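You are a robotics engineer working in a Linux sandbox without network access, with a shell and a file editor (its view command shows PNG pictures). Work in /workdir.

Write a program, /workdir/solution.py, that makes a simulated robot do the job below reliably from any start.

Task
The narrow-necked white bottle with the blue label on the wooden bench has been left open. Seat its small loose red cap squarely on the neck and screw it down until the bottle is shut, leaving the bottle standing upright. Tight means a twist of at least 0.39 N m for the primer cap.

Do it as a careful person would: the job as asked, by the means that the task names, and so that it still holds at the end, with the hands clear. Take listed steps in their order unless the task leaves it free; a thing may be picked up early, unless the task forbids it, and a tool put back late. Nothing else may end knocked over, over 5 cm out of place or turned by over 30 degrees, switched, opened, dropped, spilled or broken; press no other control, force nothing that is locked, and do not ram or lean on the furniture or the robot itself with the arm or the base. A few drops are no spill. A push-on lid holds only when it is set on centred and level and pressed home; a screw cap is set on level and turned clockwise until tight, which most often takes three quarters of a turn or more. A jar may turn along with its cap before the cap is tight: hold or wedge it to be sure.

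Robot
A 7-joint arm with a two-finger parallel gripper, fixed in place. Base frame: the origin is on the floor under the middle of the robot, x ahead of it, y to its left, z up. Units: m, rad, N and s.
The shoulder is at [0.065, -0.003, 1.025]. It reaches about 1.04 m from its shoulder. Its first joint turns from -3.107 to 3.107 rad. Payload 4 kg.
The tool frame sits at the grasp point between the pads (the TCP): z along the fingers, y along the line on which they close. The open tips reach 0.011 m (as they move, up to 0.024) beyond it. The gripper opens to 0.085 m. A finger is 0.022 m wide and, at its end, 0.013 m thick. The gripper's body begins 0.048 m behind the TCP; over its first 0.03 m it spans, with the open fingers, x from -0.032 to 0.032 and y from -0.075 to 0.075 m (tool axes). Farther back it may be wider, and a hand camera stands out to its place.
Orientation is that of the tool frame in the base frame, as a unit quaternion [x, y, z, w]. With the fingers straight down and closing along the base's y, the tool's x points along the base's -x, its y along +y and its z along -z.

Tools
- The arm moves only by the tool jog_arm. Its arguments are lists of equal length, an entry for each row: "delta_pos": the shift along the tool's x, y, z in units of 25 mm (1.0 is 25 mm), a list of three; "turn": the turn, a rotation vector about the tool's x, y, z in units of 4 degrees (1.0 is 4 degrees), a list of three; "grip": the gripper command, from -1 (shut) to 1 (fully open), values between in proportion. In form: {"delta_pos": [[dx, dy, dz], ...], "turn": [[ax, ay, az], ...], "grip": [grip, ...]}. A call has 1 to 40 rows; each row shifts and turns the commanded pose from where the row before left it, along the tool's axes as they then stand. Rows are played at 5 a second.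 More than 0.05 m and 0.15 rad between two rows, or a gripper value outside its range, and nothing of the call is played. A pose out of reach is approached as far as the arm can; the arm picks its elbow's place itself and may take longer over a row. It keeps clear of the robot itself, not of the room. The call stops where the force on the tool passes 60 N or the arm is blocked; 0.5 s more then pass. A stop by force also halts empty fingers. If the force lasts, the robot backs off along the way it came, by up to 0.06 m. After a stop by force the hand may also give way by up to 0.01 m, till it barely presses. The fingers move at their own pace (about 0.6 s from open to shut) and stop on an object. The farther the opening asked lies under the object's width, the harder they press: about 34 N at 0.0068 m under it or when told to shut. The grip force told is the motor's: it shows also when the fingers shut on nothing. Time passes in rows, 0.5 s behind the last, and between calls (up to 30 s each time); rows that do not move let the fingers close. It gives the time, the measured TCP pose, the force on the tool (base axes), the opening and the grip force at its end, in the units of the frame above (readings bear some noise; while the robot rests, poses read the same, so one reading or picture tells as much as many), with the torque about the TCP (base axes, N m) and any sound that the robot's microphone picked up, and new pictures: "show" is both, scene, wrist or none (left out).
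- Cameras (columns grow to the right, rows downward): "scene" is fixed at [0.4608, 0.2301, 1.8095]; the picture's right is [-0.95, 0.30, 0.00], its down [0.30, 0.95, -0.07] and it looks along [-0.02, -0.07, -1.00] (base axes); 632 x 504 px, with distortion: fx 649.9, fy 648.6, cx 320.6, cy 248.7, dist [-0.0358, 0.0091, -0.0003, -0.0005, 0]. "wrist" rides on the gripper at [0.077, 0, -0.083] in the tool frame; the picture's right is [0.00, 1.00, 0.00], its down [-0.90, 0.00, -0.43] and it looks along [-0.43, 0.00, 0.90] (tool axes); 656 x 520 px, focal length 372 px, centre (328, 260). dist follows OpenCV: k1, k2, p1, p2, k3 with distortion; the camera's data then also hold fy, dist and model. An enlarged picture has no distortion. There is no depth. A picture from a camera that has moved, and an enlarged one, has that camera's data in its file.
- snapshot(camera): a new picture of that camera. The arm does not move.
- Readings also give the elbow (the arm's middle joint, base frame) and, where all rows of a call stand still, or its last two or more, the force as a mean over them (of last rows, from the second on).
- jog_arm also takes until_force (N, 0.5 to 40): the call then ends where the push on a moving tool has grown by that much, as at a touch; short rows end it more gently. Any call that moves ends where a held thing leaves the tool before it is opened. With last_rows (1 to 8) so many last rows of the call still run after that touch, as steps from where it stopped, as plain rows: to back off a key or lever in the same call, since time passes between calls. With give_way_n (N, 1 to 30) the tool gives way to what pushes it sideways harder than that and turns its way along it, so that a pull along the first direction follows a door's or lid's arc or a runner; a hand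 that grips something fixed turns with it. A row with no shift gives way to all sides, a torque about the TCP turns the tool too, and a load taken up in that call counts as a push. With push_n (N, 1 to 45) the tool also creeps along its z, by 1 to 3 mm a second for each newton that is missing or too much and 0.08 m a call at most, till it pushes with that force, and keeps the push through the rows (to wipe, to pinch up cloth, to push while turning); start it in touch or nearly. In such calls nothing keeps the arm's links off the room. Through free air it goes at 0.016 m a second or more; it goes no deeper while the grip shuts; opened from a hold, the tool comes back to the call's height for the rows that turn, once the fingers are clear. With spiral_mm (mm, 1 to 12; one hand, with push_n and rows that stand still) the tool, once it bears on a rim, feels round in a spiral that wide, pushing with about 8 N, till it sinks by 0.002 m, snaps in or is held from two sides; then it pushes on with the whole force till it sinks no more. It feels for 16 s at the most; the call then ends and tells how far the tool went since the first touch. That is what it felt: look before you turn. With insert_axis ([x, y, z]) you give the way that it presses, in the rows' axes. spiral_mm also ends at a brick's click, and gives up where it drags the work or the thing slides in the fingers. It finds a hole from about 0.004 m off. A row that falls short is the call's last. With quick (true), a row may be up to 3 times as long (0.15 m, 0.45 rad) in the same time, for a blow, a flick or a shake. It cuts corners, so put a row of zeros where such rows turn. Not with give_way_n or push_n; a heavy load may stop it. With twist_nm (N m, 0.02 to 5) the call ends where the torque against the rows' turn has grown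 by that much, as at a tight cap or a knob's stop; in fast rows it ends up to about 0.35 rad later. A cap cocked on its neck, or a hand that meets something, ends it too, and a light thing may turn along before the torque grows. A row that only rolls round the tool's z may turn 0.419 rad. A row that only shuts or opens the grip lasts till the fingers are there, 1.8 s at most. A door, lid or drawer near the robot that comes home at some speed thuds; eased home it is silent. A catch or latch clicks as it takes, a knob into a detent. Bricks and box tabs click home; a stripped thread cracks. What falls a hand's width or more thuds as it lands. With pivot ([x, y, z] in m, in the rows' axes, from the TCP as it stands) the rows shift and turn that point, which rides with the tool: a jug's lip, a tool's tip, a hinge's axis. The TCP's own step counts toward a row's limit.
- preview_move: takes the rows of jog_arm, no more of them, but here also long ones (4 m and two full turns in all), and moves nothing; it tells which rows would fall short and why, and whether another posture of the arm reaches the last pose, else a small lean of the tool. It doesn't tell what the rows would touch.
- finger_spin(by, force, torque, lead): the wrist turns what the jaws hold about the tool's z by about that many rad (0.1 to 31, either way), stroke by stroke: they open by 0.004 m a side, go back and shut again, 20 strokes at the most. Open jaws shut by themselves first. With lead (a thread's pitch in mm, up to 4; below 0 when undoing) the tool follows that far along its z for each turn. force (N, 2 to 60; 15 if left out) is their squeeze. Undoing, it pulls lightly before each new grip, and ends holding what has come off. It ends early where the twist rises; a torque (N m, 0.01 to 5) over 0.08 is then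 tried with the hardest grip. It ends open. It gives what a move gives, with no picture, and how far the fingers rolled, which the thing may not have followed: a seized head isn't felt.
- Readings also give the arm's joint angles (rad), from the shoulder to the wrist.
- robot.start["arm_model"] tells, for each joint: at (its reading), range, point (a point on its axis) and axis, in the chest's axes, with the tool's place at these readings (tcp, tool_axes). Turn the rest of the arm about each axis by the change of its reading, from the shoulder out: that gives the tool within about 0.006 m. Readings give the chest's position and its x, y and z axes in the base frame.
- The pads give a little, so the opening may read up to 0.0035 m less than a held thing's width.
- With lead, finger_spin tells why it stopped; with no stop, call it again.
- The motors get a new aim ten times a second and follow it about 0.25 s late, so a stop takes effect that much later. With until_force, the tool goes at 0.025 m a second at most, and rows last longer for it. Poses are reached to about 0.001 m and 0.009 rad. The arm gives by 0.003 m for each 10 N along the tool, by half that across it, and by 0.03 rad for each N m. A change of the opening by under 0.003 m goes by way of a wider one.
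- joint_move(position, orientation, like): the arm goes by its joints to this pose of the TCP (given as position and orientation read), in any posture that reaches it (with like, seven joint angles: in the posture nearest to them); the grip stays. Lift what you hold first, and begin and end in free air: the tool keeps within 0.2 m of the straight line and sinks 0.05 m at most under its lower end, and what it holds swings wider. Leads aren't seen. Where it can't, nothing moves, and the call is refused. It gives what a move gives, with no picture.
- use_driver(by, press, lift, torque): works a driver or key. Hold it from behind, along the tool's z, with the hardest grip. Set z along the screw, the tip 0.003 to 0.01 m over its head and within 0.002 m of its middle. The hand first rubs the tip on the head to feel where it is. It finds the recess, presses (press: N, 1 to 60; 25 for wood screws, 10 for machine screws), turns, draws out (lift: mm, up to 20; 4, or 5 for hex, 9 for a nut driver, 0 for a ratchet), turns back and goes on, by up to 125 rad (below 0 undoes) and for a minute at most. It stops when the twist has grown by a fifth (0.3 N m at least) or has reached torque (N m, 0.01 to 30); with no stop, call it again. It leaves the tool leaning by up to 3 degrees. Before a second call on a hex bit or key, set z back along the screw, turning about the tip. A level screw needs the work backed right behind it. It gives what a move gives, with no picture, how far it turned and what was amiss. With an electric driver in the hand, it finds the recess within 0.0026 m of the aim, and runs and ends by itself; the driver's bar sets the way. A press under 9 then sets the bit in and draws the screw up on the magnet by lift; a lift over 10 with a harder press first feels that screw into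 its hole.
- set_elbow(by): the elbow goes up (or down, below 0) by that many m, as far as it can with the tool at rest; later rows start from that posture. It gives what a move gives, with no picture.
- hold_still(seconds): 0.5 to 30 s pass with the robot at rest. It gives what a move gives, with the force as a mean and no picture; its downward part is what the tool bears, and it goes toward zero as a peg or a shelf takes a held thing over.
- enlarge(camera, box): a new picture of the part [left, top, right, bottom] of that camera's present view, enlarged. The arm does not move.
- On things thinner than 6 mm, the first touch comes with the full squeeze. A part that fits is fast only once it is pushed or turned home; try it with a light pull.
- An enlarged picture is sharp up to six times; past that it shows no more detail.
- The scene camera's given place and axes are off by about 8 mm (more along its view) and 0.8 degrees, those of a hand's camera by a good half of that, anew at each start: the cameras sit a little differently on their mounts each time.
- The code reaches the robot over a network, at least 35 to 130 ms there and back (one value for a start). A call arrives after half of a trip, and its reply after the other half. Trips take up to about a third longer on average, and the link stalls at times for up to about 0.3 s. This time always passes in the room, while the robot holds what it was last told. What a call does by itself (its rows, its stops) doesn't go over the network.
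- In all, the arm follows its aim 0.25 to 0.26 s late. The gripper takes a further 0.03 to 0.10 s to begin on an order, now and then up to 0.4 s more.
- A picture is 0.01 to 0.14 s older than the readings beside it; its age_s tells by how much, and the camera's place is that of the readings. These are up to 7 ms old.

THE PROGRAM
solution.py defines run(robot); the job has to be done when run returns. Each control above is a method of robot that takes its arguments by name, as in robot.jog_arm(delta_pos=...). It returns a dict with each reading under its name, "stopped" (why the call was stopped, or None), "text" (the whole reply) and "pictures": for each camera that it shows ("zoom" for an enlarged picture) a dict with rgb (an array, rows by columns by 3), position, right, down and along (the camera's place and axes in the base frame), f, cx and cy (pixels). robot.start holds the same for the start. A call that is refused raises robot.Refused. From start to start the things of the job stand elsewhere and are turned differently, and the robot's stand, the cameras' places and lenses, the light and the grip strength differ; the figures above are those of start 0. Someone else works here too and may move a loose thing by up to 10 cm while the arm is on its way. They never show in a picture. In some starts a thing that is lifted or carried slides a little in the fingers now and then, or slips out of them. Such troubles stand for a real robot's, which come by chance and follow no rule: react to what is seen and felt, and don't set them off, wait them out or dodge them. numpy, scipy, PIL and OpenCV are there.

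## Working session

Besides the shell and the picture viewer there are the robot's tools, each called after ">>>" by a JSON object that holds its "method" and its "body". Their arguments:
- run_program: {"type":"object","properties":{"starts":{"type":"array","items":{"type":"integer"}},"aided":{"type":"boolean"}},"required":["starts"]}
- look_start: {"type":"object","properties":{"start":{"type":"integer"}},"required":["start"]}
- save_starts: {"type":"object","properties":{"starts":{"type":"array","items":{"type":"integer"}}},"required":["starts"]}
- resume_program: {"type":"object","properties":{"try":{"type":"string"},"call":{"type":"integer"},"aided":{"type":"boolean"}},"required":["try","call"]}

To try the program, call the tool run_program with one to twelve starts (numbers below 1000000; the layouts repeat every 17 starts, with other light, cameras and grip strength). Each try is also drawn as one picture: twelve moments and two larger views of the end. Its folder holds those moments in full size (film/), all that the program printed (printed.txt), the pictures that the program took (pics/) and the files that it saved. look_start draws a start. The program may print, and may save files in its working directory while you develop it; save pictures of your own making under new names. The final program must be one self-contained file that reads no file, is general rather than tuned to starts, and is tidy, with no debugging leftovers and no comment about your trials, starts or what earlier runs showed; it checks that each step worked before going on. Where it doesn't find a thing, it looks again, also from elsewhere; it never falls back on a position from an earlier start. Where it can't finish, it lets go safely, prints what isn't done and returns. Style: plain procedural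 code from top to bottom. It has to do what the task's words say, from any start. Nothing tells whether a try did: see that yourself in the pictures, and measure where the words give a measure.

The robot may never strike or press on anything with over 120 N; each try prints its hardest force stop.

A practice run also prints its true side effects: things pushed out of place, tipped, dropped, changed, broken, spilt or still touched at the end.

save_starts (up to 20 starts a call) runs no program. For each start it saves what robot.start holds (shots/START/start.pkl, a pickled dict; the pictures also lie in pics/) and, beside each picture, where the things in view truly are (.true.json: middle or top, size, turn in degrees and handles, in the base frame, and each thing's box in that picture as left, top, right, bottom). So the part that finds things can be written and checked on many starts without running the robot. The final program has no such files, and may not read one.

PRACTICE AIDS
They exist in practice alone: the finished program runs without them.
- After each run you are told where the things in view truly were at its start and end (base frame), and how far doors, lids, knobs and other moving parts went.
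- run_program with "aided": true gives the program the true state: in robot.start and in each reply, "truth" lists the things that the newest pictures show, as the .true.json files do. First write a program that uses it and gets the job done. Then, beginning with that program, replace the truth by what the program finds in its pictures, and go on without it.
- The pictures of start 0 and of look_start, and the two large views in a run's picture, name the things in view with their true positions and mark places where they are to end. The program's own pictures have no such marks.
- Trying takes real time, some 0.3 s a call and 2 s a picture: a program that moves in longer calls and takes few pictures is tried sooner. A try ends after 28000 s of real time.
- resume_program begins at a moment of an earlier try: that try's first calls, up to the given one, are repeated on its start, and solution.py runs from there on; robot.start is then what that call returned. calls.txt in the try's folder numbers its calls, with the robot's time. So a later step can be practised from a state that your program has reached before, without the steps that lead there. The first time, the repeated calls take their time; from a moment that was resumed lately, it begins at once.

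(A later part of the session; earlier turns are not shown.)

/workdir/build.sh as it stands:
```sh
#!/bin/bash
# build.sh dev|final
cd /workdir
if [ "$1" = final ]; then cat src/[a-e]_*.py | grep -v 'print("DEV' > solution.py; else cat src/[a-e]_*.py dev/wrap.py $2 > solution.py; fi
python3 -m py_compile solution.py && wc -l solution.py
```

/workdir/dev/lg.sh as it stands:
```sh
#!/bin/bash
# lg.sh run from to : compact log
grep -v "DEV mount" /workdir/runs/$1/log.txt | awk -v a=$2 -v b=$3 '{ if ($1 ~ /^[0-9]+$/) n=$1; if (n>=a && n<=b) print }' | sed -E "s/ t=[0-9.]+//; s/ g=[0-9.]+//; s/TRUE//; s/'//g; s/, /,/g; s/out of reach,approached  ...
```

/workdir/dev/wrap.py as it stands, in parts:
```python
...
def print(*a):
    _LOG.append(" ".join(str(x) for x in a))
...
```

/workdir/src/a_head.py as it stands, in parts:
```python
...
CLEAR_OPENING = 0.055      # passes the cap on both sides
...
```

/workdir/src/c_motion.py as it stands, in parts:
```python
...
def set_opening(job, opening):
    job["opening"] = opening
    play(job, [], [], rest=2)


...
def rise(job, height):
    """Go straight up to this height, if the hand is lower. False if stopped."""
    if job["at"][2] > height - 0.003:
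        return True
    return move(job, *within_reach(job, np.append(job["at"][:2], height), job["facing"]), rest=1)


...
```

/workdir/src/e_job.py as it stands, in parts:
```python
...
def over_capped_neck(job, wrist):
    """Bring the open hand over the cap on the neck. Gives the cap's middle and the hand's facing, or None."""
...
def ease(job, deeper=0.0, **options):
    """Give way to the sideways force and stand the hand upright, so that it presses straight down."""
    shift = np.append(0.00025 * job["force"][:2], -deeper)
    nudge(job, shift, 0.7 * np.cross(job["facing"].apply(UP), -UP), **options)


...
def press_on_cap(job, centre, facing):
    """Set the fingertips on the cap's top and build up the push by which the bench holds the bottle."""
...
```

>>> {"method": "run_program", "body": {"starts": [30,31,32,33,34,35,36,37], "aided": true}}

```text
start 30: the program ran to its end; ended at 180 s after 115 calls; force stops 0; side effects: none; picture: runs/020_start30/film.png
truly, at the start (base frame, m): primer bottle middle [0.459, 0.229, 0.934], turned 39.0 degrees; primer cap middle [0.551, 0.241, 0.858], turned -45.0 degrees
truly, at the end (base frame, m): primer bottle middle [0.459, 0.228, 0.934], turned 39.0 degrees; primer cap middle [0.459, 0.228, 1.016], turned -43.0 degrees; wiping rag middle [0.718, 0.178, 0.851]; ink pad middle [0.813, 0.078, 0.858], turned -45.0 degrees
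truly, parts that move: bench supply switch turns from 0 (shut) to 90 (open) degrees: 90 at the start, 90 to 90 on the way, 90 at the end; solvent spray trigger turns from 0 (shut) to 20 (open) degrees: -0 at the start, -0 to -0 on the way, -0 at the end; rougher switch turns from 0 (shut) to 60 (open) degrees: 0 at the start, 0 to 0 on the way, 0 at the end
['Not done: the open bottle is not to be seen.'] calls 115 {'raise_elbow': 2, 'search_mouth': 2} ['inj see_mouth 0.10', 'inj pick_cap 0.04', 'inj seat_cap 0.04', 'inj run_down 0.10']

start 31: the program ran to its end; ended at 204 s after 151 calls; force stops 0; side effects: none; picture: runs/020_start31/film.png
truly, at the start (base frame, m): primer bottle middle [0.346, 0.301, 0.934], turned 68.0 degrees; primer cap middle [0.551, 0.17, 0.858], turned -45.0 degrees; right-foot shoe sole middle [0.2, 0.491, 0.86], turned -42.0 degrees; cement pot middle [0.587, 0.417, 0.875], turned -45.0 degrees; measuring beaker middle [0.327, 0.592, 0.897], turned -45.0 degrees; rubber stamp middle [0.657, 0.347, 0.889], turned -45.0 degrees
truly, at the end (base frame, m): primer bottle middle [0.346, 0.301, 0.934], turned 59.0 degrees; primer cap middle [0.345, 0.301, 1.014], turned 82.0 degrees; right-foot shoe sole middle [0.2, 0.491, 0.86], turned -42.0 degrees; measuring beaker middle [0.327, 0.592, 0.897], turned -45.0 degrees; cement pot middle [0.587, 0.417, 0.875], turned -45.0 degrees
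truly, parts that move: bench scale tare button slides from 0 (shut) to 2 (open) mm: -0 at the start, -0 to -0 on the way, -0 at the end; solvent spray trigger turns from 0 (shut) to 20 (open) degrees: -0 at the start, -0 to -0 on the way, -0 at the end; bench supply switch turns from 0 (shut) to 90 (open) degrees: 90 at the start, 90 to 90 on the way, 90 at the end; activator dial turns from 0 (shut) to 180 (open) degrees: 0 at the start, 0 to 0 on the way, 0 at the end
['DEV turned 248 True', 'DEV tight False 0.08 0.36 0.0176', 'DEV tight True 0.05 0.07 0.0167', 'Done: the cap is on and tight.'] calls 151 {'press_on_cap': 2} ['inj see_mouth 0.10', 'inj pick_cap 0.07', 'inj seat_cap 0.10', 'inj run_down 0.10', 'inj tighten 0.04']

start 32: the program ran to its end; ended at 170 s after 110 calls; force stops 0; side effects: none; picture: runs/020_start32/film.png
truly, at the start (base frame, m): primer bottle middle [0.47, 0.305, 0.934], turned -24.0 degrees; measuring beaker middle [0.457, 0.462, 0.897], turned -45.0 degrees; right-foot shoe sole middle [0.2, 0.491, 0.86], turned -42.0 degrees; primer cap middle [0.551, 0.17, 0.858], turned -45.0 degrees
truly, at the end (base frame, m): primer bottle middle [0.471, 0.304, 0.934], turned -24.0 degrees; primer cap middle [0.471, 0.304, 1.016], turned -26.0 degrees; rubber stamp middle [0.657, 0.347, 0.889], turned -45.0 degrees; roughed shoe middle [0.826, 0.285, 0.998], turned -135.0 degrees; measuring beaker middle [0.457, 0.462, 0.897], turned -45.0 degrees; cement pot middle [0.587, 0.417, 0.875], turned -45.0 degrees; wiping rag middle [0.718, 0.107, 0.851]
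truly, parts that move: bench scale tare button slides from 0 (shut) to 2 (open) mm: -0 at the start, -0 to -0 on the way, -0 at the end; bench supply switch turns from 0 (shut) to 90 (open) degrees: 90 at the start, 90 to 90 on the way, 90 at the end; solvent spray trigger turns from 0 (shut) to 20 (open) degrees: -0 at the start, -0 to -0 on the way, -0 at the end; activator dial turns from 0 (shut) to 180 (open) degrees: 0 at the start, 0 to 0 on the way, 0 at the end
['Not done: the open bottle is not to be seen.'] calls 110 {'raise_elbow': 2, 'search_mouth': 2} ['inj see_mouth 0.10', 'inj pick_cap 0.10', 'inj seat_cap 0.01', 'inj run_down 0.10']

start 33: the program ran to its end; ended at 407 s after 275 calls; force stops 0; side effects: none; picture: runs/020_start33/film.png
truly, at the start (base frame, m): primer bottle middle [0.597, 0.372, 0.934], turned -21.0 degrees; right-foot shoe sole middle [0.235, 0.597, 0.86], turned -42.0 degrees; measuring beaker middle [0.404, 0.588, 0.897], turned -45.0 degrees
truly, at the end (base frame, m): primer bottle middle [0.57, 0.362, 0.934], turned -29.0 degrees; primer cap middle [0.57, 0.362, 1.014], turned 101.0 degrees; roughed shoe middle [0.861, 0.391, 0.998], turned -135.0 degrees; rubber stamp middle [0.693, 0.453, 0.889], turned -45.0 degrees; cement pot middle [0.622, 0.524, 0.875], turned -45.0 degrees; measuring beaker middle [0.404, 0.588, 0.897], turned -45.0 degrees; wiping rag middle [0.754, 0.213, 0.851]
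truly, parts that move: bench supply switch turns from 0 (shut) to 90 (open) degrees: 90 at the start, 90 to 90 on the way, 90 at the end; bench scale tare button slides from 0 (shut) to 2 (open) mm: -0 at the start, -0 to -0 on the way, -0 at the end; rougher switch turns from 0 (shut) to 60 (open) degrees: 0 at the start, 0 to 0 on the way, 0 at the end; solvent spray trigger turns from 0 (shut) to 20 (open) degrees: -0 at the start, -0 to -0 on the way, -0 at the end
['DEV turned 255 True', 'DEV tight False 0.08 -0.01 0.0148', 'DEV tight False 0.05 -0.04 0.0157', 'DEV tight False 0.05 -0.03 0.0158', 'DEV tight False 0.04 -0.01 0.0156', 'DEV tight False 0.03 0.01 0.016', 'DEV tight False 0.02 -0.01 0.0159', 'Not done: the cap is on, but the twist that makes it tight was not reached.'] calls 275 {'find_cap': 3, 'bring_bottle_closer': 1, 'pick_cap': 2, 'see_held_cap': 2, 'press_on_cap': 6} ['inj see_mouth 0.01', '50:bring_bottle_closer:stopped in row 10: the force on the tool changed by as much as was ask', 'inj pick_cap 0.10', 'inj seat_cap 0.10', 'inj run_down 0.07']

start 34: the program ran to its end; ended at 211 s after 152 calls; force stops 0; side effects: none; picture: runs/020_start34/film.png
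truly, at the start (base frame, m): primer bottle middle [0.512, 0.235, 0.934], turned 42.0 degrees; primer cap middle [0.622, 0.241, 0.858], turned -45.0 degrees
truly, at the end (base frame, m): primer bottle middle [0.512, 0.233, 0.934], turned 31.0 degrees; primer cap middle [0.512, 0.233, 1.014], turned 51.0 degrees; measuring beaker middle [0.53, 0.53, 0.897], turned -45.0 degrees; rubber stamp middle [0.728, 0.417, 0.889], turned -45.0 degrees; cement pot middle [0.657, 0.488, 0.875], turned -45.0 degrees; wiping rag middle [0.789, 0.178, 0.851]; roughed shoe middle [0.897, 0.356, 0.998], turned -135.0 degrees
truly, parts that move: bench supply switch turns from 0 (shut) to 90 (open) degrees: 90 at the start, 90 to 90 on the way, 90 at the end; bench scale tare button slides from 0 (shut) to 2 (open) mm: -0 at the start, -0 to -0 on the way, -0 at the end
['DEV turned 251 True', 'DEV tight False 0.08 0.43 0.0173', 'DEV tight True 0.05 0.05 0.0155', 'Done: the cap is on and tight.'] calls 152 {'search_mouth': 2, 'press_on_cap': 2} ['inj see_mouth 0.10', 'inj pick_cap 0.01', 'inj seat_cap 0.10', 'inj run_down 0.01', 'inj tighten 0.10']

start 35: the program ran to its end; ended at 193 s after 134 calls; force stops 0; side effects: none; picture: runs/020_start35/film.png
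truly, at the start (base frame, m): primer bottle middle [0.46, 0.32, 0.934], turned -97.0 degrees; primer cap middle [0.587, 0.205, 0.858], turned -45.0 degrees
truly, at the end (base frame, m): primer bottle middle [0.462, 0.318, 0.934], turned -101.0 degrees; primer cap middle [0.462, 0.318, 1.014], turned 68.0 degrees; cement pot middle [0.622, 0.453, 0.875], turned -45.0 degrees; rubber stamp middle [0.693, 0.382, 0.889], turned -45.0 degrees; measuring beaker middle [0.405, 0.585, 0.897], turned -45.0 degrees; roughed shoe middle [0.861, 0.32, 0.998], turned -135.0 degrees; right-foot shoe sole middle [0.236, 0.526, 0.86], turned -42.0 degrees
truly, parts that move: bench scale tare button slides from 0 (shut) to 2 (open) mm: -0 at the start, -0 to -0 on the way, -0 at the end; bench supply switch turns from 0 (shut) to 90 (open) degrees: 90 at the start, 90 to 90 on the way, 90 at the end
['DEV turned 248 True', 'DEV tight True 0.08 0.03 0.0159', 'Done: the cap is on and tight.'] calls 134 {'search_mouth': 2} ['inj see_mouth 0.07', 'inj pick_cap 0.04', 'inj seat_cap 0.10', 'inj run_down 0.04', 'inj tighten 0.04']

start 36: the program ran to its end; ended at 249 s after 166 calls; force stops 0; side effects: none; picture: runs/020_start36/film.png
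truly, at the start (base frame, m): primer bottle middle [0.389, 0.398, 0.934], turned 52.0 degrees; right-foot shoe sole middle [0.2, 0.491, 0.86], turned -42.0 degrees; measuring beaker middle [0.436, 0.483, 0.897], turned -45.0 degrees; primer cap middle [0.551, 0.17, 0.858], turned -45.0 degrees; cement pot middle [0.587, 0.417, 0.875], turned -45.0 degrees
truly, at the end (base frame, m): primer bottle middle [0.388, 0.398, 0.934], turned 43.0 degrees; primer cap middle [0.388, 0.398, 1.014], turned 83.0 degrees; measuring beaker middle [0.436, 0.483, 0.897], turned -45.0 degrees; cement pot middle [0.587, 0.417, 0.875], turned -45.0 degrees; right-foot shoe sole middle [0.2, 0.491, 0.86], turned -42.0 degrees; bench scale tare button middle [0.473, 0.622, 0.869], slid to -0.0 (shut 0.0, open 0.002); rubber stamp middle [0.657, 0.347, 0.889], turned -45.0 degrees; activator dial middle [0.248, 0.744, 0.935], turned to 0.0 degrees (shut 0.0, open 180.0)
truly, parts that move: bench scale tare button slides from 0 (shut) to 2 (open) mm: -0 at the start, -0 to -0 on the way, -0 at the end; activator dial turns from 0 (shut) to 180 (open) degrees: 0 at the start, 0 to 0 on the way, 0 at the end; bench supply switch turns from 0 (shut) to 90 (open) degrees: 90 at the start, 90 to 90 on the way, 90 at the end
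['DEV turned 247 True', 'DEV tight False 0.08 0.36 0.0174', 'DEV tight True 0.05 0.02 0.0161', 'Done: the cap is on and tight.'] calls 166 {'press_on_cap': 2} ['inj see_mouth 0.04', 'inj pick_cap 0.10', 'inj seat_cap 0.10', 'inj run_down 0.07', 'inj tighten 0.04']

start 37: the program ran to its end; ended at 141 s after 108 calls; force stops 0; side effects: none; picture: runs/020_start37/film.png
truly, at the start (base frame, m): primer bottle middle [0.479, 0.202, 0.934], turned 89.0 degrees; right-foot shoe sole middle [0.271, 0.491, 0.86], turned -42.0 degrees; measuring beaker middle [0.498, 0.54, 0.897], turned -45.0 degrees; primer cap middle [0.622, 0.17, 0.858], turned -45.0 degrees; cement pot middle [0.658, 0.417, 0.875], turned -45.0 degrees
truly, at the end (base frame, m): primer bottle middle [0.477, 0.199, 0.934], turned 87.0 degrees; primer cap middle [0.477, 0.199, 1.014], turned 75.0 degrees; right-foot shoe sole middle [0.271, 0.491, 0.86], turned -42.0 degrees; measuring beaker middle [0.498, 0.54, 0.897], turned -45.0 degrees; cement pot middle [0.658, 0.417, 0.875], turned -45.0 degrees
truly, parts that move: bench scale tare button slides from 0 (shut) to 2 (open) mm: -0 at the start, -0 to -0 on the way, -0 at the end
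['DEV turned 247 True', 'Not done: the cap is not to be seen on the bottle.'] calls 108 {} ['inj see_mouth 0.01', 'inj pick_cap 0.01', 'inj seat_cap 0.01', 'inj run_down 0.04', 'inj tighten 0.10']
```

```bash
cd /workdir && grep -n "INJECT" runs/020_start33/log.txt; dev/lg.sh 020_start33 135 185 230 | grep -v settle
```

```text
28:INJECT see_mouth [-0.007 -0.013  0.   ]
77:INJECT pick_cap [ 0.09  -0.043  0.   ]
105:INJECT seat_cap [ 0.083 -0.056  0.   ]
139:INJECT run_down [-0.038 -0.059  0.   ]
176:INJECT tighten [0.039 0.092 0.   ]
135 travel>rise>move  p=[0.5703,0.3596,1.0742] yaw=108.6 lean=[4.1 3. ] F=[0.1,-0.4,-0.1] T=[-0.01,0.0,0.03] w=0.0552 J=[0.73,0.75,0.36,0.67,-0.26,1.66,-1.75]
136 see_capped_neck>travel>move  p=[0.5631,0.4757,1.0771] yaw=133.2 lean=[11.8  9.9] F=[0.05,0.06,0.0] T=[-0.05,0.01,0.01] w=0.0552 J=[0.85,0.79,0.29,0.61,-0.21,1.48,-1.5]
137 over_capped_neck>see_capped_neck>close_up enlarge  [(bottle,[0.569,0.361,0.934],-31.0,0),(cap,[0.569,0.361,1.014],100.0,0)]
138 over_capped_neck>rise>move  p=[0.5618,0.4729,1.1905] yaw=133.3 lean=[20.7 18.4] F=[0.5,-0.8,0.6] T=[0.0,-0.01,-0.03] w=0.0552 J=[0.87,0.61,0.29,0.68,-0.2,1.37,-1.49]
139 tighten>over_capped_neck>snapshot snapshot  [(bottle,[0.569,0.361,0.934],-31.0,0),(cap,[0.569,0.361,1.014],100.0,0)]
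140 see_capped_neck>travel>move  p=[0.5384,0.3915,1.0767] yaw=129.3 lean=[3.4 2.1] F=[-0.27,-0.44,0.03] T=[0.03,-0.03,0.0] w=0.0552 J=[0.78,0.75,0.29,0.66,-0.2,1.68,-1.49]
141 over_capped_neck>see_capped_neck>close_up enlarge  [(bottle,[0.569,0.361,0.934],-31.0,0),(cap,[0.569,0.361,1.014],100.0,0)]
142 see_capped_neck>travel>move  p=[0.5671,0.36,1.0776] yaw=129.4 lean=[3.  2.3] F=[0.06,0.08,0.24] T=[0.0,-0.01,0.01] w=0.0552 J=[0.7,0.77,0.28,0.62,-0.21,1.7,-1.42]
143 over_capped_neck>see_capped_neck>close_up enlarge  [(bottle,[0.569,0.361,0.934],-31.0,0),(cap,[0.569,0.361,1.014],100.0,0)]
DEV capped [0.5691 0.3607 1.015 ] over mouth [-0.72  0.32 -3.44] 0.12
144 tighten>press_on_cap>set_opening  p=[0.5671,0.36,1.0777] yaw=129.4 lean=[3.  2.3] F=[0.16,0.05,-0.09] T=[0.01,-0.03,0.0] w=0.0166 J=[0.7,0.77,0.28,0.62,-0.21,1.7,-1.42]
145 tighten>press_on_cap>move  p=[0.5693,0.3608,1.0501] yaw=129.4 lean=[0.3 0. ] F=[0.2,0.23,-0.16] T=[0.0,-0.01,0.02] w=0.0166 J=[0.69,0.84,0.28,0.57,-0.21,1.74,-1.42]
146 tighten>press_on_cap {push_n: 15} p=[0.5691,0.36,1.0453] yaw=129.4 lean=[0.6 0.4] F=[-0.19,-0.56,11.64] T=[-0.07,0.06,-0.03] w=0.0166 J=[0.69,0.83,0.28,0.61,-0.21,1.71,-1.42]
147 press_on_cap>ease>nudge {push_n: 30} p=[0.5685,0.3594,1.045] yaw=129.7 lean=[0.7 0.6] F=[-2.49,-1.93,28.61] T=[-0.17,0.25,-0.03] w=0.0169 J=[0.7,0.82,0.28,0.63,-0.21,1.7,-1.41]
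148 press_on_cap>ease>nudge {push_n: 30} p=[0.5681,0.3593,1.0448] yaw=129.3 lean=[0.4 0.2] F=[-2.91,-2.31,29.37] T=[-0.14,0.17,0.0] w=0.0169 J=[0.7,0.83,0.28,0.61,-0.21,1.71,-1.42]
149 press_on_cap>ease>nudge {push_n: 45} p=[0.568,0.3589,1.0446] yaw=129.4 lean=[0.6 0.5] F=[-3.75,-2.66,43.49] T=[-0.12,0.23,-0.09] w=0.0169 J=[0.7,0.82,0.28,0.63,-0.21,1.7,-1.41]
150 press_on_cap>ease>nudge {push_n: 45} p=[0.5674,0.3588,1.0446] yaw=129.6 lean=[0.6 0.5] F=[-2.6,-2.49,45.27] T=[-0.12,0.14,-0.01] w=0.0169 J=[0.7,0.82,0.28,0.63,-0.21,1.7,-1.41]
151 press_on_cap>ease>nudge {push_n: 45} p=[0.5672,0.3586,1.0446] yaw=129.7 lean=[0.1 0.3] F=[0.13,-0.12,44.73] T=[0.01,-0.06,-0.05] w=0.0169 J=[0.69,0.83,0.28,0.61,-0.21,1.72,-1.41]
152 press_on_cap>ease>nudge  p=[0.5672,0.3587,1.0445] yaw=129.4 lean=[0.2 0.2] F=[-0.37,-0.14,48.16] T=[0.0,0.01,0.04] w=0.0169 J=[0.7,0.83,0.28,0.61,-0.21,1.71,-1.42]
153 press_on_cap>ease>nudge  p=[0.5671,0.3587,1.0444] yaw=129.4 lean=[0.4 0.2] F=[-0.73,-0.75,51.15] T=[-0.04,0.0,0.02] w=0.0169 J=[0.7,0.82,0.28,0.62,-0.21,1.71,-1.42]
154 press_on_cap>ease>nudge  p=[0.5674,0.3589,1.0444] yaw=129.4 lean=[0. 0.] F=[-0.78,-0.32,51.93] T=[0.0,0.03,-0.02] w=0.0172 J=[0.69,0.83,0.28,0.6,-0.21,1.73,-1.42]
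155 press_on_cap>ease>nudge  p=[0.5687,0.3594,1.0458] yaw=129.6 lean=[0.1 0.3] F=[-0.38,0.25,51.87] T=[0.0,0.03,-0.01] w=0.0148 J=[0.69,0.83,0.27,0.6,-0.21,1.72,-1.42]
    !! stopped in row 4: the arm was blocked
156 press_on_cap>ease>nudge  p=[0.5686,0.3593,1.0458] yaw=129.7 lean=[0.2 0.1] F=[0.26,0.53,4.34] T=[0.01,-0.06,-0.01] w=0.0148 J=[0.69,0.83,0.28,0.6,-0.2,1.72,-1.41]
157 tighten>press_on_cap  p=[0.5686,0.3593,1.0457] yaw=129.7 lean=[0.2 0.1] F=[0.12,0.63,4.05] T=[0.04,0.0,-0.01] w=0.0148 J=[0.69,0.83,0.28,0.6,-0.2,1.72,-1.41]
DEV tight False 0.08 -0.01 0.0148
158 tighten>rise>move  p=[0.5686,0.36,1.067] yaw=129.7 lean=[2.5 1.9] F=[-0.7,0.1,2.1] T=[0.02,-0.05,-0.01] w=0.0155 J=[0.7,0.78,0.27,0.63,-0.2,1.69,-1.41]
    !! stopped in row 3: the held thing left the tool
159 tighten>set_opening  p=[0.5683,0.3597,1.0657] yaw=129.7 lean=[2.5 1.6] F=[-0.09,-0.01,0.14] T=[0.0,0.01,0.01] w=0.055 J=[0.7,0.78,0.27,0.63,-0.2,1.69,-1.41]
160 travel>rise>move  p=[0.5692,0.3593,1.0782] yaw=129.6 lean=[3.8 2.8] F=[-0.1,0.3,-0.8] T=[-0.01,0.01,0.06] w=0.055 J=[0.7,0.75,0.27,0.65,-0.2,1.67,-1.41]
161 see_capped_neck>travel>move  p=[0.5364,0.393,1.0789] yaw=129.8 lean=[3.6 2.6] F=[-0.28,0.08,-0.03] T=[0.01,0.01,-0.04] w=0.055 J=[0.78,0.74,0.27,0.67,-0.19,1.67,-1.48]
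162 over_capped_neck>see_capped_neck>close_up enlarge  [(bottle,[0.569,0.361,0.934],-31.0,0),(cap,[0.569,0.361,1.014],100.0,0)]
163 see_capped_neck>travel>move  p=[0.5659,0.359,1.0789] yaw=129.8 lean=[3.3 2.1] F=[-0.04,-0.16,0.27] T=[-0.01,0.0,0.01] w=0.055 J=[0.7,0.76,0.27,0.63,-0.19,1.7,-1.41]
164 over_capped_neck>see_capped_neck>close_up enlarge  [(bottle,[0.569,0.361,0.934],-31.0,0),(cap,[0.569,0.361,1.014],100.0,0)]
DEV capped [0.5695 0.3609 1.0151] over mouth [ 0.48  0.25 -3.37] 0.07
165 tighten>press_on_cap>set_opening  p=[0.5659,0.3589,1.0788] yaw=129.8 lean=[2.9 2.3] F=[-0.12,0.1,0.18] T=[0.02,0.0,-0.03] w=0.0157 J=[0.7,0.77,0.27,0.62,-0.2,1.7,-1.41]
166 tighten>press_on_cap>move  p=[0.5704,0.3608,1.0492] yaw=129.8 lean=[ 0.2 -0.2] F=[-0.13,0.31,-0.35] T=[0.01,0.0,-0.01] w=0.0157 J=[0.69,0.84,0.27,0.56,-0.2,1.75,-1.42]
173 tighten>press_on_cap {push_n: 15} p=[0.5696,0.3596,1.0456] yaw=129.9 lean=[0.7 0.2] F=[-0.49,-1.09,11.14] T=[0.02,0.09,-0.01] w=0.0157 J=[0.69,0.83,0.27,0.61,-0.19,1.71,-1.41]
174 press_on_cap>ease>nudge {push_n: 30} p=[0.5695,0.3595,1.0454] yaw=129.8 lean=[0.9 0.5] F=[-1.79,-1.51,28.34] T=[-0.07,0.15,-0.01] w=0.0165 J=[0.69,0.82,0.27,0.62,-0.2,1.7,-1.41]
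175 press_on_cap>ease>nudge {push_n: 30} p=[0.5695,0.3595,1.0453] yaw=129.8 lean=[0.5 0.3] F=[-0.99,-0.88,29.57] T=[0.0,-0.01,-0.08] w=0.0165 J=[0.69,0.83,0.26,0.6,-0.2,1.72,-1.41]
176 press_on_cap>ease>nudge {push_n: 45} p=[0.5693,0.3594,1.0451] yaw=129.9 lean=[1.  0.5] F=[-1.48,-1.81,42.91] T=[-0.01,0.13,-0.03] w=0.0173 J=[0.69,0.82,0.26,0.63,-0.2,1.69,-1.41]
177 press_on_cap>ease>nudge {push_n: 45} p=[0.5695,0.3594,1.0451] yaw=129.9 lean=[0.4 0.3] F=[-0.27,-0.61,44.97] T=[0.03,-0.05,-0.02] w=0.0168 J=[0.69,0.83,0.26,0.6,-0.2,1.72,-1.41]
178 press_on_cap>ease>nudge {push_n: 45} p=[0.57,0.3597,1.0452] yaw=129.7 lean=[-0.1  0. ] F=[0.3,-0.2,45.14] T=[0.06,-0.08,0.05] w=0.0168 J=[0.68,0.85,0.26,0.56,-0.2,1.74,-1.42]
179 press_on_cap>ease>nudge  p=[0.5699,0.3597,1.0451] yaw=129.8 lean=[0.  0.1] F=[-0.4,-0.4,48.28] T=[0.06,0.0,-0.01] w=0.0168 J=[0.68,0.84,0.26,0.58,-0.2,1.74,-1.42]
180 press_on_cap>ease>nudge  p=[0.5698,0.3596,1.0451] yaw=129.8 lean=[0.2 0.2] F=[-0.67,-0.9,50.4] T=[0.06,-0.01,0.0] w=0.0168 J=[0.69,0.84,0.26,0.58,-0.2,1.73,-1.42]
181 press_on_cap>ease>nudge  p=[0.5709,0.36,1.0461] yaw=129.8 lean=[0.4 0.2] F=[-0.77,-0.82,51.35] T=[-0.03,0.05,-0.02] w=0.0159 J=[0.68,0.84,0.26,0.58,-0.2,1.73,-1.42]
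    !! stopped in row 4: the arm was blocked
182 press_on_cap>ease>nudge  p=[0.5706,0.3599,1.0461] yaw=129.8 lean=[0.2 0.2] F=[0.8,-0.5,0.4] T=[0.0,0.05,-0.02] w=0.0157 J=[0.68,0.84,0.26,0.58,-0.2,1.73,-1.42]
    !! stopped in row 1: the held thing left the tool
183 tighten>press_on_cap  p=[0.5707,0.3599,1.0462] yaw=129.8 lean=[0.2 0.2] F=[-0.1,-0.05,0.73] T=[-0.01,-0.02,-0.04] w=0.0157 J=[0.68,0.84,0.26,0.58,-0.2,1.73,-1.42]
DEV tight False 0.05 -0.04 0.0157
184 tighten>rise>move  p=[0.5713,0.3589,1.0934] yaw=129.8 lean=[6.  4.1] F=[0.6,0.9,-1.5] T=[-0.05,0.0,0.0] w=0.0157 J=[0.7,0.72,0.27,0.68,-0.19,1.64,-1.41]
185 tighten>set_opening  p=[0.5713,0.3588,1.0937] yaw=129.8 lean=[6.2 4.4] F=[-0.19,-0.07,0.1] T=[0.01,0.02,0.01] w=0.0549 J=[0.7,0.71,0.26,0.69,-0.19,1.63,-1.41]
```

```bash
cd /workdir && dev/lg.sh 020_start37 90 108 200 | grep -v settle; ls runs/020_start37/pics | tail -12
```

```text
90 run_down>turn_until_snug>twist {push_n: 18,twist_nm: 0.11} p=[0.4776,0.1985,1.0329] yaw=154.3 lean=[0.  0.1] F=[0.1,0.4,18.5] T=[-0.2,0.04,0.01] w=0.0313 J=[0.78,0.4,0.51,1.44,-0.2,1.35,-0.71]
91 turn_until_snug>ease>nudge {push_n: 18} p=[0.4776,0.1985,1.0328] yaw=154.3 lean=[0.  0.1] F=[0.1,-0.03,18.26] T=[-0.17,0.06,0.02] w=0.0313 J=[0.78,0.4,0.51,1.44,-0.2,1.35,-0.71]
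92 run_down>turn_until_snug>twist {push_n: 18,twist_nm: 0.11} p=[0.4774,0.1982,1.0326] yaw=114.1 lean=[-0.   0.2] F=[-0.1,-0.1,17.6] T=[-0.16,0.02,0.04] w=0.0313 J=[0.87,0.42,0.66,1.44,-0.26,1.37,-1.3
93 turn_until_snug>ease>nudge {push_n: 18} p=[0.4775,0.1984,1.0326] yaw=114.1 lean=[-0.1 -0.1] F=[-0.98,-0.89,18.14] T=[-0.02,0.07,-0.01] w=0.0313 J=[0.87,0.42,0.66,1.44,-0.26,1.37,-1.35]
94 run_down>turn_until_snug>twist {push_n: 18,twist_nm: 0.11} p=[0.477,0.1982,1.0326] yaw=106.8 lean=[-0.2 -0. ] F=[-0.3,-0.2,0.4] T=[0.0,0.04,0.02] w=0.0313 J=[0.88,0.42,0.68,1.44,-0.27,1.37,-1.47]
    !! stopped in row 3: the torque grew by the amount asked
DEV turned 247 True
95 run_down>set_opening  p=[0.4781,0.1985,1.0324] yaw=106.8 lean=[-0.2 -0. ] F=[-0.26,-0.03,0.02] T=[0.03,0.03,0.06] w=0.0552 J=[0.88,0.43,0.68,1.44,-0.27,1.37,-1.47]
INJECT tighten [-0.065  0.076  0.   ]
96 travel>rise>move  p=[0.476,0.1974,1.0784] yaw=106.8 lean=[-0.2 -0. ] F=[0.6,-0.2,1.2] T=[0.02,-0.02,-0.02] w=0.0552 J=[0.88,0.4,0.68,1.33,-0.25,1.5,-1.49]
97 see_capped_neck>travel>move  p=[0.3842,0.3103,1.0785] yaw=131.8 lean=[ 0.1 -0. ] F=[-0.3,0.34,0.07] T=[0.01,0.01,0.03] w=0.0552 J=[1.12,0.35,0.53,1.37,-0.17,1.48,-1.44]
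98 over_capped_neck>see_capped_neck>close_up enlarge  [(bottle,[0.477,0.199,0.934],87.0,0),(cap,[0.477,0.199,1.014],75.0,0)]
99 over_capped_neck>rise>move  p=[0.3832,0.3111,1.1888] yaw=131.8 lean=[ 0.1 -0. ] F=[0.7,-0.4,1.5] T=[-0.02,0.03,-0.01] w=0.0552 J=[1.09,0.36,0.56,0.99,-0.2,1.84,-1.45]
100 tighten>over_capped_neck>snapshot snapshot  [(bottle,[0.477,0.199,0.934],87.0,0),(cap,[0.477,0.199,1.014],75.0,0)]
101 see_capped_neck>travel>move  p=[0.3844,0.3068,1.0792] yaw=131.8 lean=[ 0.1 -0. ] F=[0.15,0.61,-0.75] T=[-0.01,0.02,0.01] w=0.0552 J=[1.12,0.34,0.54,1.37,-0.17,1.47,-1.44]
102 over_capped_neck>see_capped_neck>close_up enlarge  [(bottle,[0.477,0.199,0.934],87.0,0),(cap,[0.477,0.199,1.014],75.0,0)]
103 over_capped_neck>rise>move  p=[0.3833,0.307,1.19] yaw=131.8 lean=[ 0.1 -0. ] F=[-0.2,-0.2,-0.1] T=[0.02,-0.04,-0.04] w=0.0552 J=[1.07,0.35,0.53,0.99,-0.18,1.83,-1.45]
104 tighten>over_capped_neck>snapshot snapshot  [(bottle,[0.477,0.199,0.934],87.0,0),(cap,[0.477,0.199,1.014],75.0,0)]
105 see_capped_neck>travel>move  p=[0.3799,0.3091,1.0779] yaw=132.4 lean=[-0.  -0.1] F=[0.21,0.77,-0.69] T=[-0.02,0.02,0.0] w=0.0552 J=[1.13,0.34,0.54,1.38,-0.17,1.47,-1.44]
106 over_capped_neck>see_capped_neck>close_up enlarge  [(bottle,[0.477,0.199,0.934],87.0,0),(cap,[0.477,0.199,1.014],75.0,0)]
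107 over_capped_neck>rise>move  p=[0.3804,0.3101,1.1919] yaw=132.4 lean=[ 0.1 -0. ] F=[0.1,0.2,-0.2] T=[-0.01,0.02,0.01] w=0.0552 J=[1.08,0.36,0.54,0.98,-0.18,1.84,-1.45]
108 tighten>over_capped_neck>snapshot snapshot  [(bottle,[0.477,0.199,0.934],87.0,0),(cap,[0.477,0.199,1.014],75.0,0)]
Not done: the cap is not to be seen on the bottle.
118_zoom.json
118_zoom.png
120_wrist.json
120_wrist.png
122_zoom.json
122_zoom.png
124_wrist.json
124_wrist.png
126_zoom.json
126_zoom.png
129_wrist.json
129_wrist.png
```

```bash
cd /workdir && grep -c "blocked" runs/*/log.txt | grep -v ":0"; python3 - <<'EOF'
import re,glob,ast,numpy as np
rows=[]
for f in sorted(glob.glob('/workdir/runs/0[12]*/log.txt')):
    L=open(f).read().split('\n'); best=None; blk=[]
    for i,l in enumerate(L):
        if 'press_on_cap>ease' in l and 'push_n' not in l:
            p=ast.literal_eval(re.search(r' p=(\[.*?\])',l).group(1)); F=ast.literal_eval(re.search(r' F=(\[.*?\])',l).group(1)); J=ast.literal_eval(re.search(r' J=(\[.*?\])',l).group(1))
            r=np.hypot(p[0]-0.065,p[1]+0.003)
            if 'blocked' in L[i+1]: blk.append(F[2])
            elif best is None or F[2]>best[1]: best=(round(r,3),F[2],J[3],J[2])
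    if best and best[0]>0.53: print(f.split('/')[-2],best,blk)
EOF
cat runs/020_start33/calls.txt | sed -n 155,158p | cut -c1-400
```

```text
runs/020_start33/log.txt:6
013_start16 (np.float64(0.621), 54.42, 0.59, 0.54) []
013_start6 (np.float64(0.543), 54.04, 1.07, 0.52) []
013_start8 (np.float64(0.539), 55.24, 1.06, -0.22) []
013_start9 (np.float64(0.566), 54.3, 0.93, -0.25) []
018_start23 (np.float64(0.539), 55.11, 1.09, 0.73) []
018_start25 (np.float64(0.541), 55.52, 1.08, 0.77) []
018_start26 (np.float64(0.572), 54.24, 0.9, -0.03) []
020_start33 (np.float64(0.624), 53.15, 0.56, 0.23) [51.87, 51.35, 53.21, 51.36, 53.36, 53.18]
155 231.8 s jog_arm
156 233.2 s jog_arm
157 235.8 s jog_arm
158 236.8 s jog_arm
```

```bash
cd /workdir && cat > dev/x_blk.py <<'EOF'

_ws = working_stretch
_extra = [0.0]
def working_stretch(job, mouth):
    return _ws(job, mouth) + _extra[0]
_fb = find_bottle
def find_bottle(job):
    _fb(job)
    if _ws(job, job["mouth"]) > 0.7:
        _extra[0] = 0.05 if np.random.default_rng().random() < 2 and job["robot"].start["position"][0] > 0 and _MODE(job) else 0.017
def _MODE(job):
    import os
    return int(abs(job["robot"].start["pictures"]["wrist"]["rgb"].astype(int).sum())) % 2 == 0
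def tighten(job):
    for k in range(2):
        seen = over_capped_neck(job, np.clip(job["wrist"], -1.5, 2.5))
        ok = press_on_cap(job, *seen)
        fs = [round(job["force"][2], 1)]
        for _ in range(8):
            if job["force"][2] < 40: break
            ease(job, deeper=0.00026)
            fs.append((round(job["force"][2], 1), (job["reading"]["stopped"] or "")[17:40]))
            if job["reading"]["stopped"]: break
        _bi.print("extra", _extra, "r", np.linalg.norm((job["at"] - job["shoulder"])[:2]).round(3), "elbow", job["reading"]["joint angles"][3], ok, str(fs).replace("np.float64", ""))
        rise(job, job["mouth"][2] + 0.075)
        set_opening(job, CLEAR_OPENING)
EOF
./build.sh dev dev/x_blk.py
```

```text
1082 solution.py
```

>>> {"method": "run_program", "body": {"starts": [26,33,16,50,67], "aided": true}}

```text
start 26: the program ran to its end; ended at 252 s after 164 calls; force stops 0; side effects: none; picture: runs/021_start26/film.png
truly, at the start (base frame, m): primer bottle middle [0.522, 0.338, 0.934], turned -144.0 degrees; primer cap middle [0.622, 0.17, 0.858], turned -45.0 degrees
truly, at the end (base frame, m): primer bottle middle [0.521, 0.339, 0.934], turned -146.0 degrees; primer cap middle [0.521, 0.339, 1.014], turned 80.0 degrees; cement pot middle [0.657, 0.417, 0.875], turned -45.0 degrees; rubber stamp middle [0.728, 0.347, 0.889], turned -45.0 degrees; roughed shoe middle [0.897, 0.285, 0.998], turned -135.0 degrees; bench scale tare button middle [0.544, 0.622, 0.869], slid to -0.0 (shut 0.0, open 0.002); measuring beaker middle [0.378, 0.612, 0.897], turned -45.0 degrees; right-foot shoe sole middle [0.271, 0.491, 0.86], turned -42.0 degrees
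truly, parts that move: bench scale tare button slides from 0 (shut) to 2 (open) mm: -0 at the start, -0 to -0 on the way, -0 at the end
extra [0.0] r 0.573 elbow 0.911 True [(54.4), ((55.8), ''), ((55.8), ''), ((55.6), ''), ((55.9), ''), ((57.0), ''), ((56.5), ''), ((56.5), ''), ((56.6), '')]
extra [0.0] r 0.569 elbow 0.935 True [(54.6), ((55.6), ''), ((56.2), ''), ((57.2), ''), ((58.9), ''), ((57.7), ''), ((58.4), ''), ((58.7), ''), ((58.6), '')]
['DEV turned 247 True', 'Done: the cap is on and tight.'] calls 164 {'press_on_cap': 2} ['122:rise:stopped in row 3: the held thing left the tool; the commanded pose is ', '157:rise:stopped in row 3: the held thing left the tool; the commanded pose is ']

start 33: the program ran to its end; ended at 281 s after 186 calls; force stops 0; side effects: none; picture: runs/021_start33/film.png
truly, at the start (base frame, m): primer bottle middle [0.597, 0.372, 0.934], turned -21.0 degrees; right-foot shoe sole middle [0.235, 0.597, 0.86], turned -42.0 degrees; measuring beaker middle [0.404, 0.588, 0.897], turned -45.0 degrees
truly, at the end (base frame, m): primer bottle middle [0.512, 0.342, 0.934], turned -22.0 degrees; primer cap middle [0.512, 0.342, 1.014], turned 75.0 degrees; rubber stamp middle [0.693, 0.453, 0.889], turned -45.0 degrees; cement pot middle [0.622, 0.524, 0.875], turned -45.0 degrees; measuring beaker middle [0.404, 0.588, 0.897], turned -45.0 degrees; roughed shoe middle [0.861, 0.391, 0.998], turned -135.0 degrees; wiping rag middle [0.754, 0.213, 0.851]
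truly, parts that move: bench supply switch turns from 0 (shut) to 90 (open) degrees: 90 at the start, 90 to 90 on the way, 90 at the end; bench scale tare button slides from 0 (shut) to 2 (open) mm: -0 at the start, -0 to -0 on the way, -0 at the end
extra [0.05] r 0.563 elbow 0.983 True [(54.8), ((54.7), ''), ((56.2), ''), ((56.2), ''), ((56.4), ''), ((56.1), ''), ((58.4), ''), ((58.0), ''), ((57.6), '')]
extra [0.05] r 0.564 elbow 0.976 True [(53.9), ((54.7), ''), ((54.9), ''), ((54.8), ''), ((54.9), ''), ((56.3), ''), ((56.3), ''), ((56.0), ''), ((57.8), '')]
['DEV turned 248 True', 'Done: the cap is on and tight.'] calls 186 {'find_cap': 2, 'bring_bottle_closer': 1, 'press_on_cap': 2} ['49:bring_bottle_closer:stopped in row 9: the force on the tool changed by as much as was aske', '143:rise:stopped in row 3: the held thing left the tool; the commanded pose is ', '179:rise:stopped in row 3: the held thing left the tool; the commanded pose is ']

start 16: the program ran to its end; ended at 242 s after 165 calls; force stops 0; side effects: none; picture: runs/021_start16/film.png
truly, at the start (base frame, m): primer bottle middle [0.597, 0.372, 0.934], turned -21.0 degrees; primer cap middle [0.587, 0.276, 0.858], turned -45.0 degrees
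truly, at the end (base frame, m): primer bottle middle [0.517, 0.344, 0.934], turned -19.0 degrees; primer cap middle [0.517, 0.344, 1.014], turned 75.0 degrees; rubber stamp middle [0.693, 0.453, 0.889], turned -45.0 degrees; cement pot middle [0.622, 0.524, 0.875], turned -45.0 degrees; roughed shoe middle [0.861, 0.391, 0.998], turned -135.0 degrees; measuring beaker middle [0.404, 0.588, 0.897], turned -45.0 degrees; wiping rag middle [0.754, 0.213, 0.851]
truly, parts that move: bench supply switch turns from 0 (shut) to 90 (open) degrees: 90 at the start, 90 to 90 on the way, 90 at the end; solvent spray trigger turns from 0 (shut) to 20 (open) degrees: -0 at the start, -0 to -0 on the way, -0 at the end; bench scale tare button slides from 0 (shut) to 2 (open) mm: -0 at the start, -0 to -0 on the way, -0 at the end
extra [0.05] r 0.567 elbow 0.963 True [(54.3), ((54.5), ''), ((55.5), ''), ((55.5), ''), ((55.7), ''), ((57.0), ''), ((57.0), ''), ((57.4), ''), ((57.2), '')]
extra [0.05] r 0.572 elbow 0.927 True [(54.0), ((53.7), ''), ((55.4), ''), ((55.4), ''), ((56.7), ''), ((56.5), ''), ((58.0), ''), ((56.2), ''), ((56.7), '')]
['DEV turned 249 True', 'Done: the cap is on and tight.'] calls 165 {'find_cap': 2, 'bring_bottle_closer': 1, 'press_on_cap': 2} ['37:bring_bottle_closer:stopped in row 4: the force on the tool changed by as much as was aske', '130:rise:stopped in row 3: the held thing left the tool; the commanded pose is ', '158:rise:stopped in row 3: the held thing left the tool; the commanded pose is ']

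start 50: the program ran to its end; ended at 271 s after 184 calls; force stops 0; side effects: none; picture: runs/021_start50/film.png
truly, at the start (base frame, m): primer bottle middle [0.597, 0.372, 0.934], turned -21.0 degrees; primer cap middle [0.587, 0.276, 0.858], turned -45.0 degrees; measuring beaker middle [0.405, 0.588, 0.897], turned -45.0 degrees; rubber stamp middle [0.693, 0.453, 0.889], turned -45.0 degrees
truly, at the end (base frame, m): primer bottle middle [0.552, 0.354, 0.934], turned -22.0 degrees; primer cap middle [0.552, 0.354, 1.014], turned 74.0 degrees; rubber stamp middle [0.693, 0.453, 0.889], turned -45.0 degrees; roughed shoe middle [0.861, 0.391, 0.998], turned -135.0 degrees; cement pot middle [0.622, 0.523, 0.875], turned -45.0 degrees; measuring beaker middle [0.405, 0.588, 0.897], turned -45.0 degrees; wiping rag middle [0.754, 0.213, 0.851]
truly, parts that move: bench supply switch turns from 0 (shut) to 90 (open) degrees: 90 at the start, 90 to 90 on the way, 90 at the end; bench scale tare button slides from 0 (shut) to 2 (open) mm: -0 at the start, -0 to -0 on the way, -0 at the end; solvent spray trigger turns from 0 (shut) to 20 (open) degrees: -0 at the start, -0 to -0 on the way, -0 at the end
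extra [0.017] r 0.602 elbow 0.771 True [(55.1), ((56.6), ''), ((56.6), ''), ((57.8), ''), ((57.6), ''), ((57.8), ''), ((57.4), ' the arm was blocked; t')]
extra [0.017] r 0.607 elbow 0.716 True [(54.6), ((55.8), ''), ((55.8), ''), ((55.7), ''), ((56.9), ' the arm was blocked; t')]
['DEV turned 248 True', 'Done: the cap is on and tight.'] calls 184 {'find_cap': 2, 'bring_bottle_closer': 1, 'press_on_cap': 2} ['37:bring_bottle_closer:stopped in row 8: the force on the tool changed by as much as was aske', '140:ease:stopped in row 4: the arm was blocked; the commanded pose is now the m', '141:rise:stopped in row 1: the held thing left the tool; the commanded pose is ', '176:ease:stopped in row 4: the arm was blocked; the commanded pose is now the m', '177:rise:stopped in row 3: the held thing left the tool; the commanded pose is ']

start 67: the program ran to its end; ended at 367 s after 255 calls; force stops 0; side effects: none; picture: runs/021_start67/film.png
truly, at the start (base frame, m): primer bottle middle [0.597, 0.372, 0.934], turned -21.0 degrees; primer cap middle [0.587, 0.276, 0.858], turned -45.0 degrees
truly, at the end (base frame, m): primer bottle middle [0.519, 0.333, 0.934], turned -20.0 degrees; primer cap middle [0.519, 0.333, 1.014], turned 74.0 degrees; rubber stamp middle [0.693, 0.453, 0.889], turned -45.0 degrees; cement pot middle [0.622, 0.524, 0.875], turned -45.0 degrees; roughed shoe middle [0.861, 0.391, 0.998], turned -135.0 degrees; measuring beaker middle [0.404, 0.588, 0.897], turned -45.0 degrees; wiping rag middle [0.754, 0.213, 0.851]
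truly, parts that move: bench supply switch turns from 0 (shut) to 90 (open) degrees: 90 at the start, 90 to 90 on the way, 90 at the end; solvent spray trigger turns from 0 (shut) to 20 (open) degrees: -0 at the start, -0 to -0 on the way, -0 at the end; bench scale tare button slides from 0 (shut) to 2 (open) mm: -0 at the start, -0 to -0 on the way, -0 at the end
extra [0.05] r 0.562 elbow 0.979 True [(54.3), ((54.3), ''), ((54.6), ''), ((55.5), ''), ((55.7), ''), ((57.2), ''), ((57.4), ''), ((57.3), ''), ((56.9), '')]
extra [0.05] r 0.568 elbow 0.953 True [(54.8), ((54.9), ''), ((55.3), ''), ((56.9), ''), ((56.6), ''), ((56.6), ''), ((57.0), ''), ((56.6), ''), ((57.7), '')]
['DEV turned 248 True', 'Done: the cap is on and tight.'] calls 255 {'find_cap': 3, 'bring_bottle_closer': 2, 'press_on_cap': 2} ['40:bring_bottle_closer:stopped in row 13: the held thing left the tool; the commanded pose is', '63:bring_bottle_closer:stopped in row 9: the force on the tool changed by as much as was aske', '210:rise:stopped in row 3: the held thing left the tool; the commanded pose is ', '248:rise:stopped in row 3: the held thing left the tool; the commanded pose is ']
```

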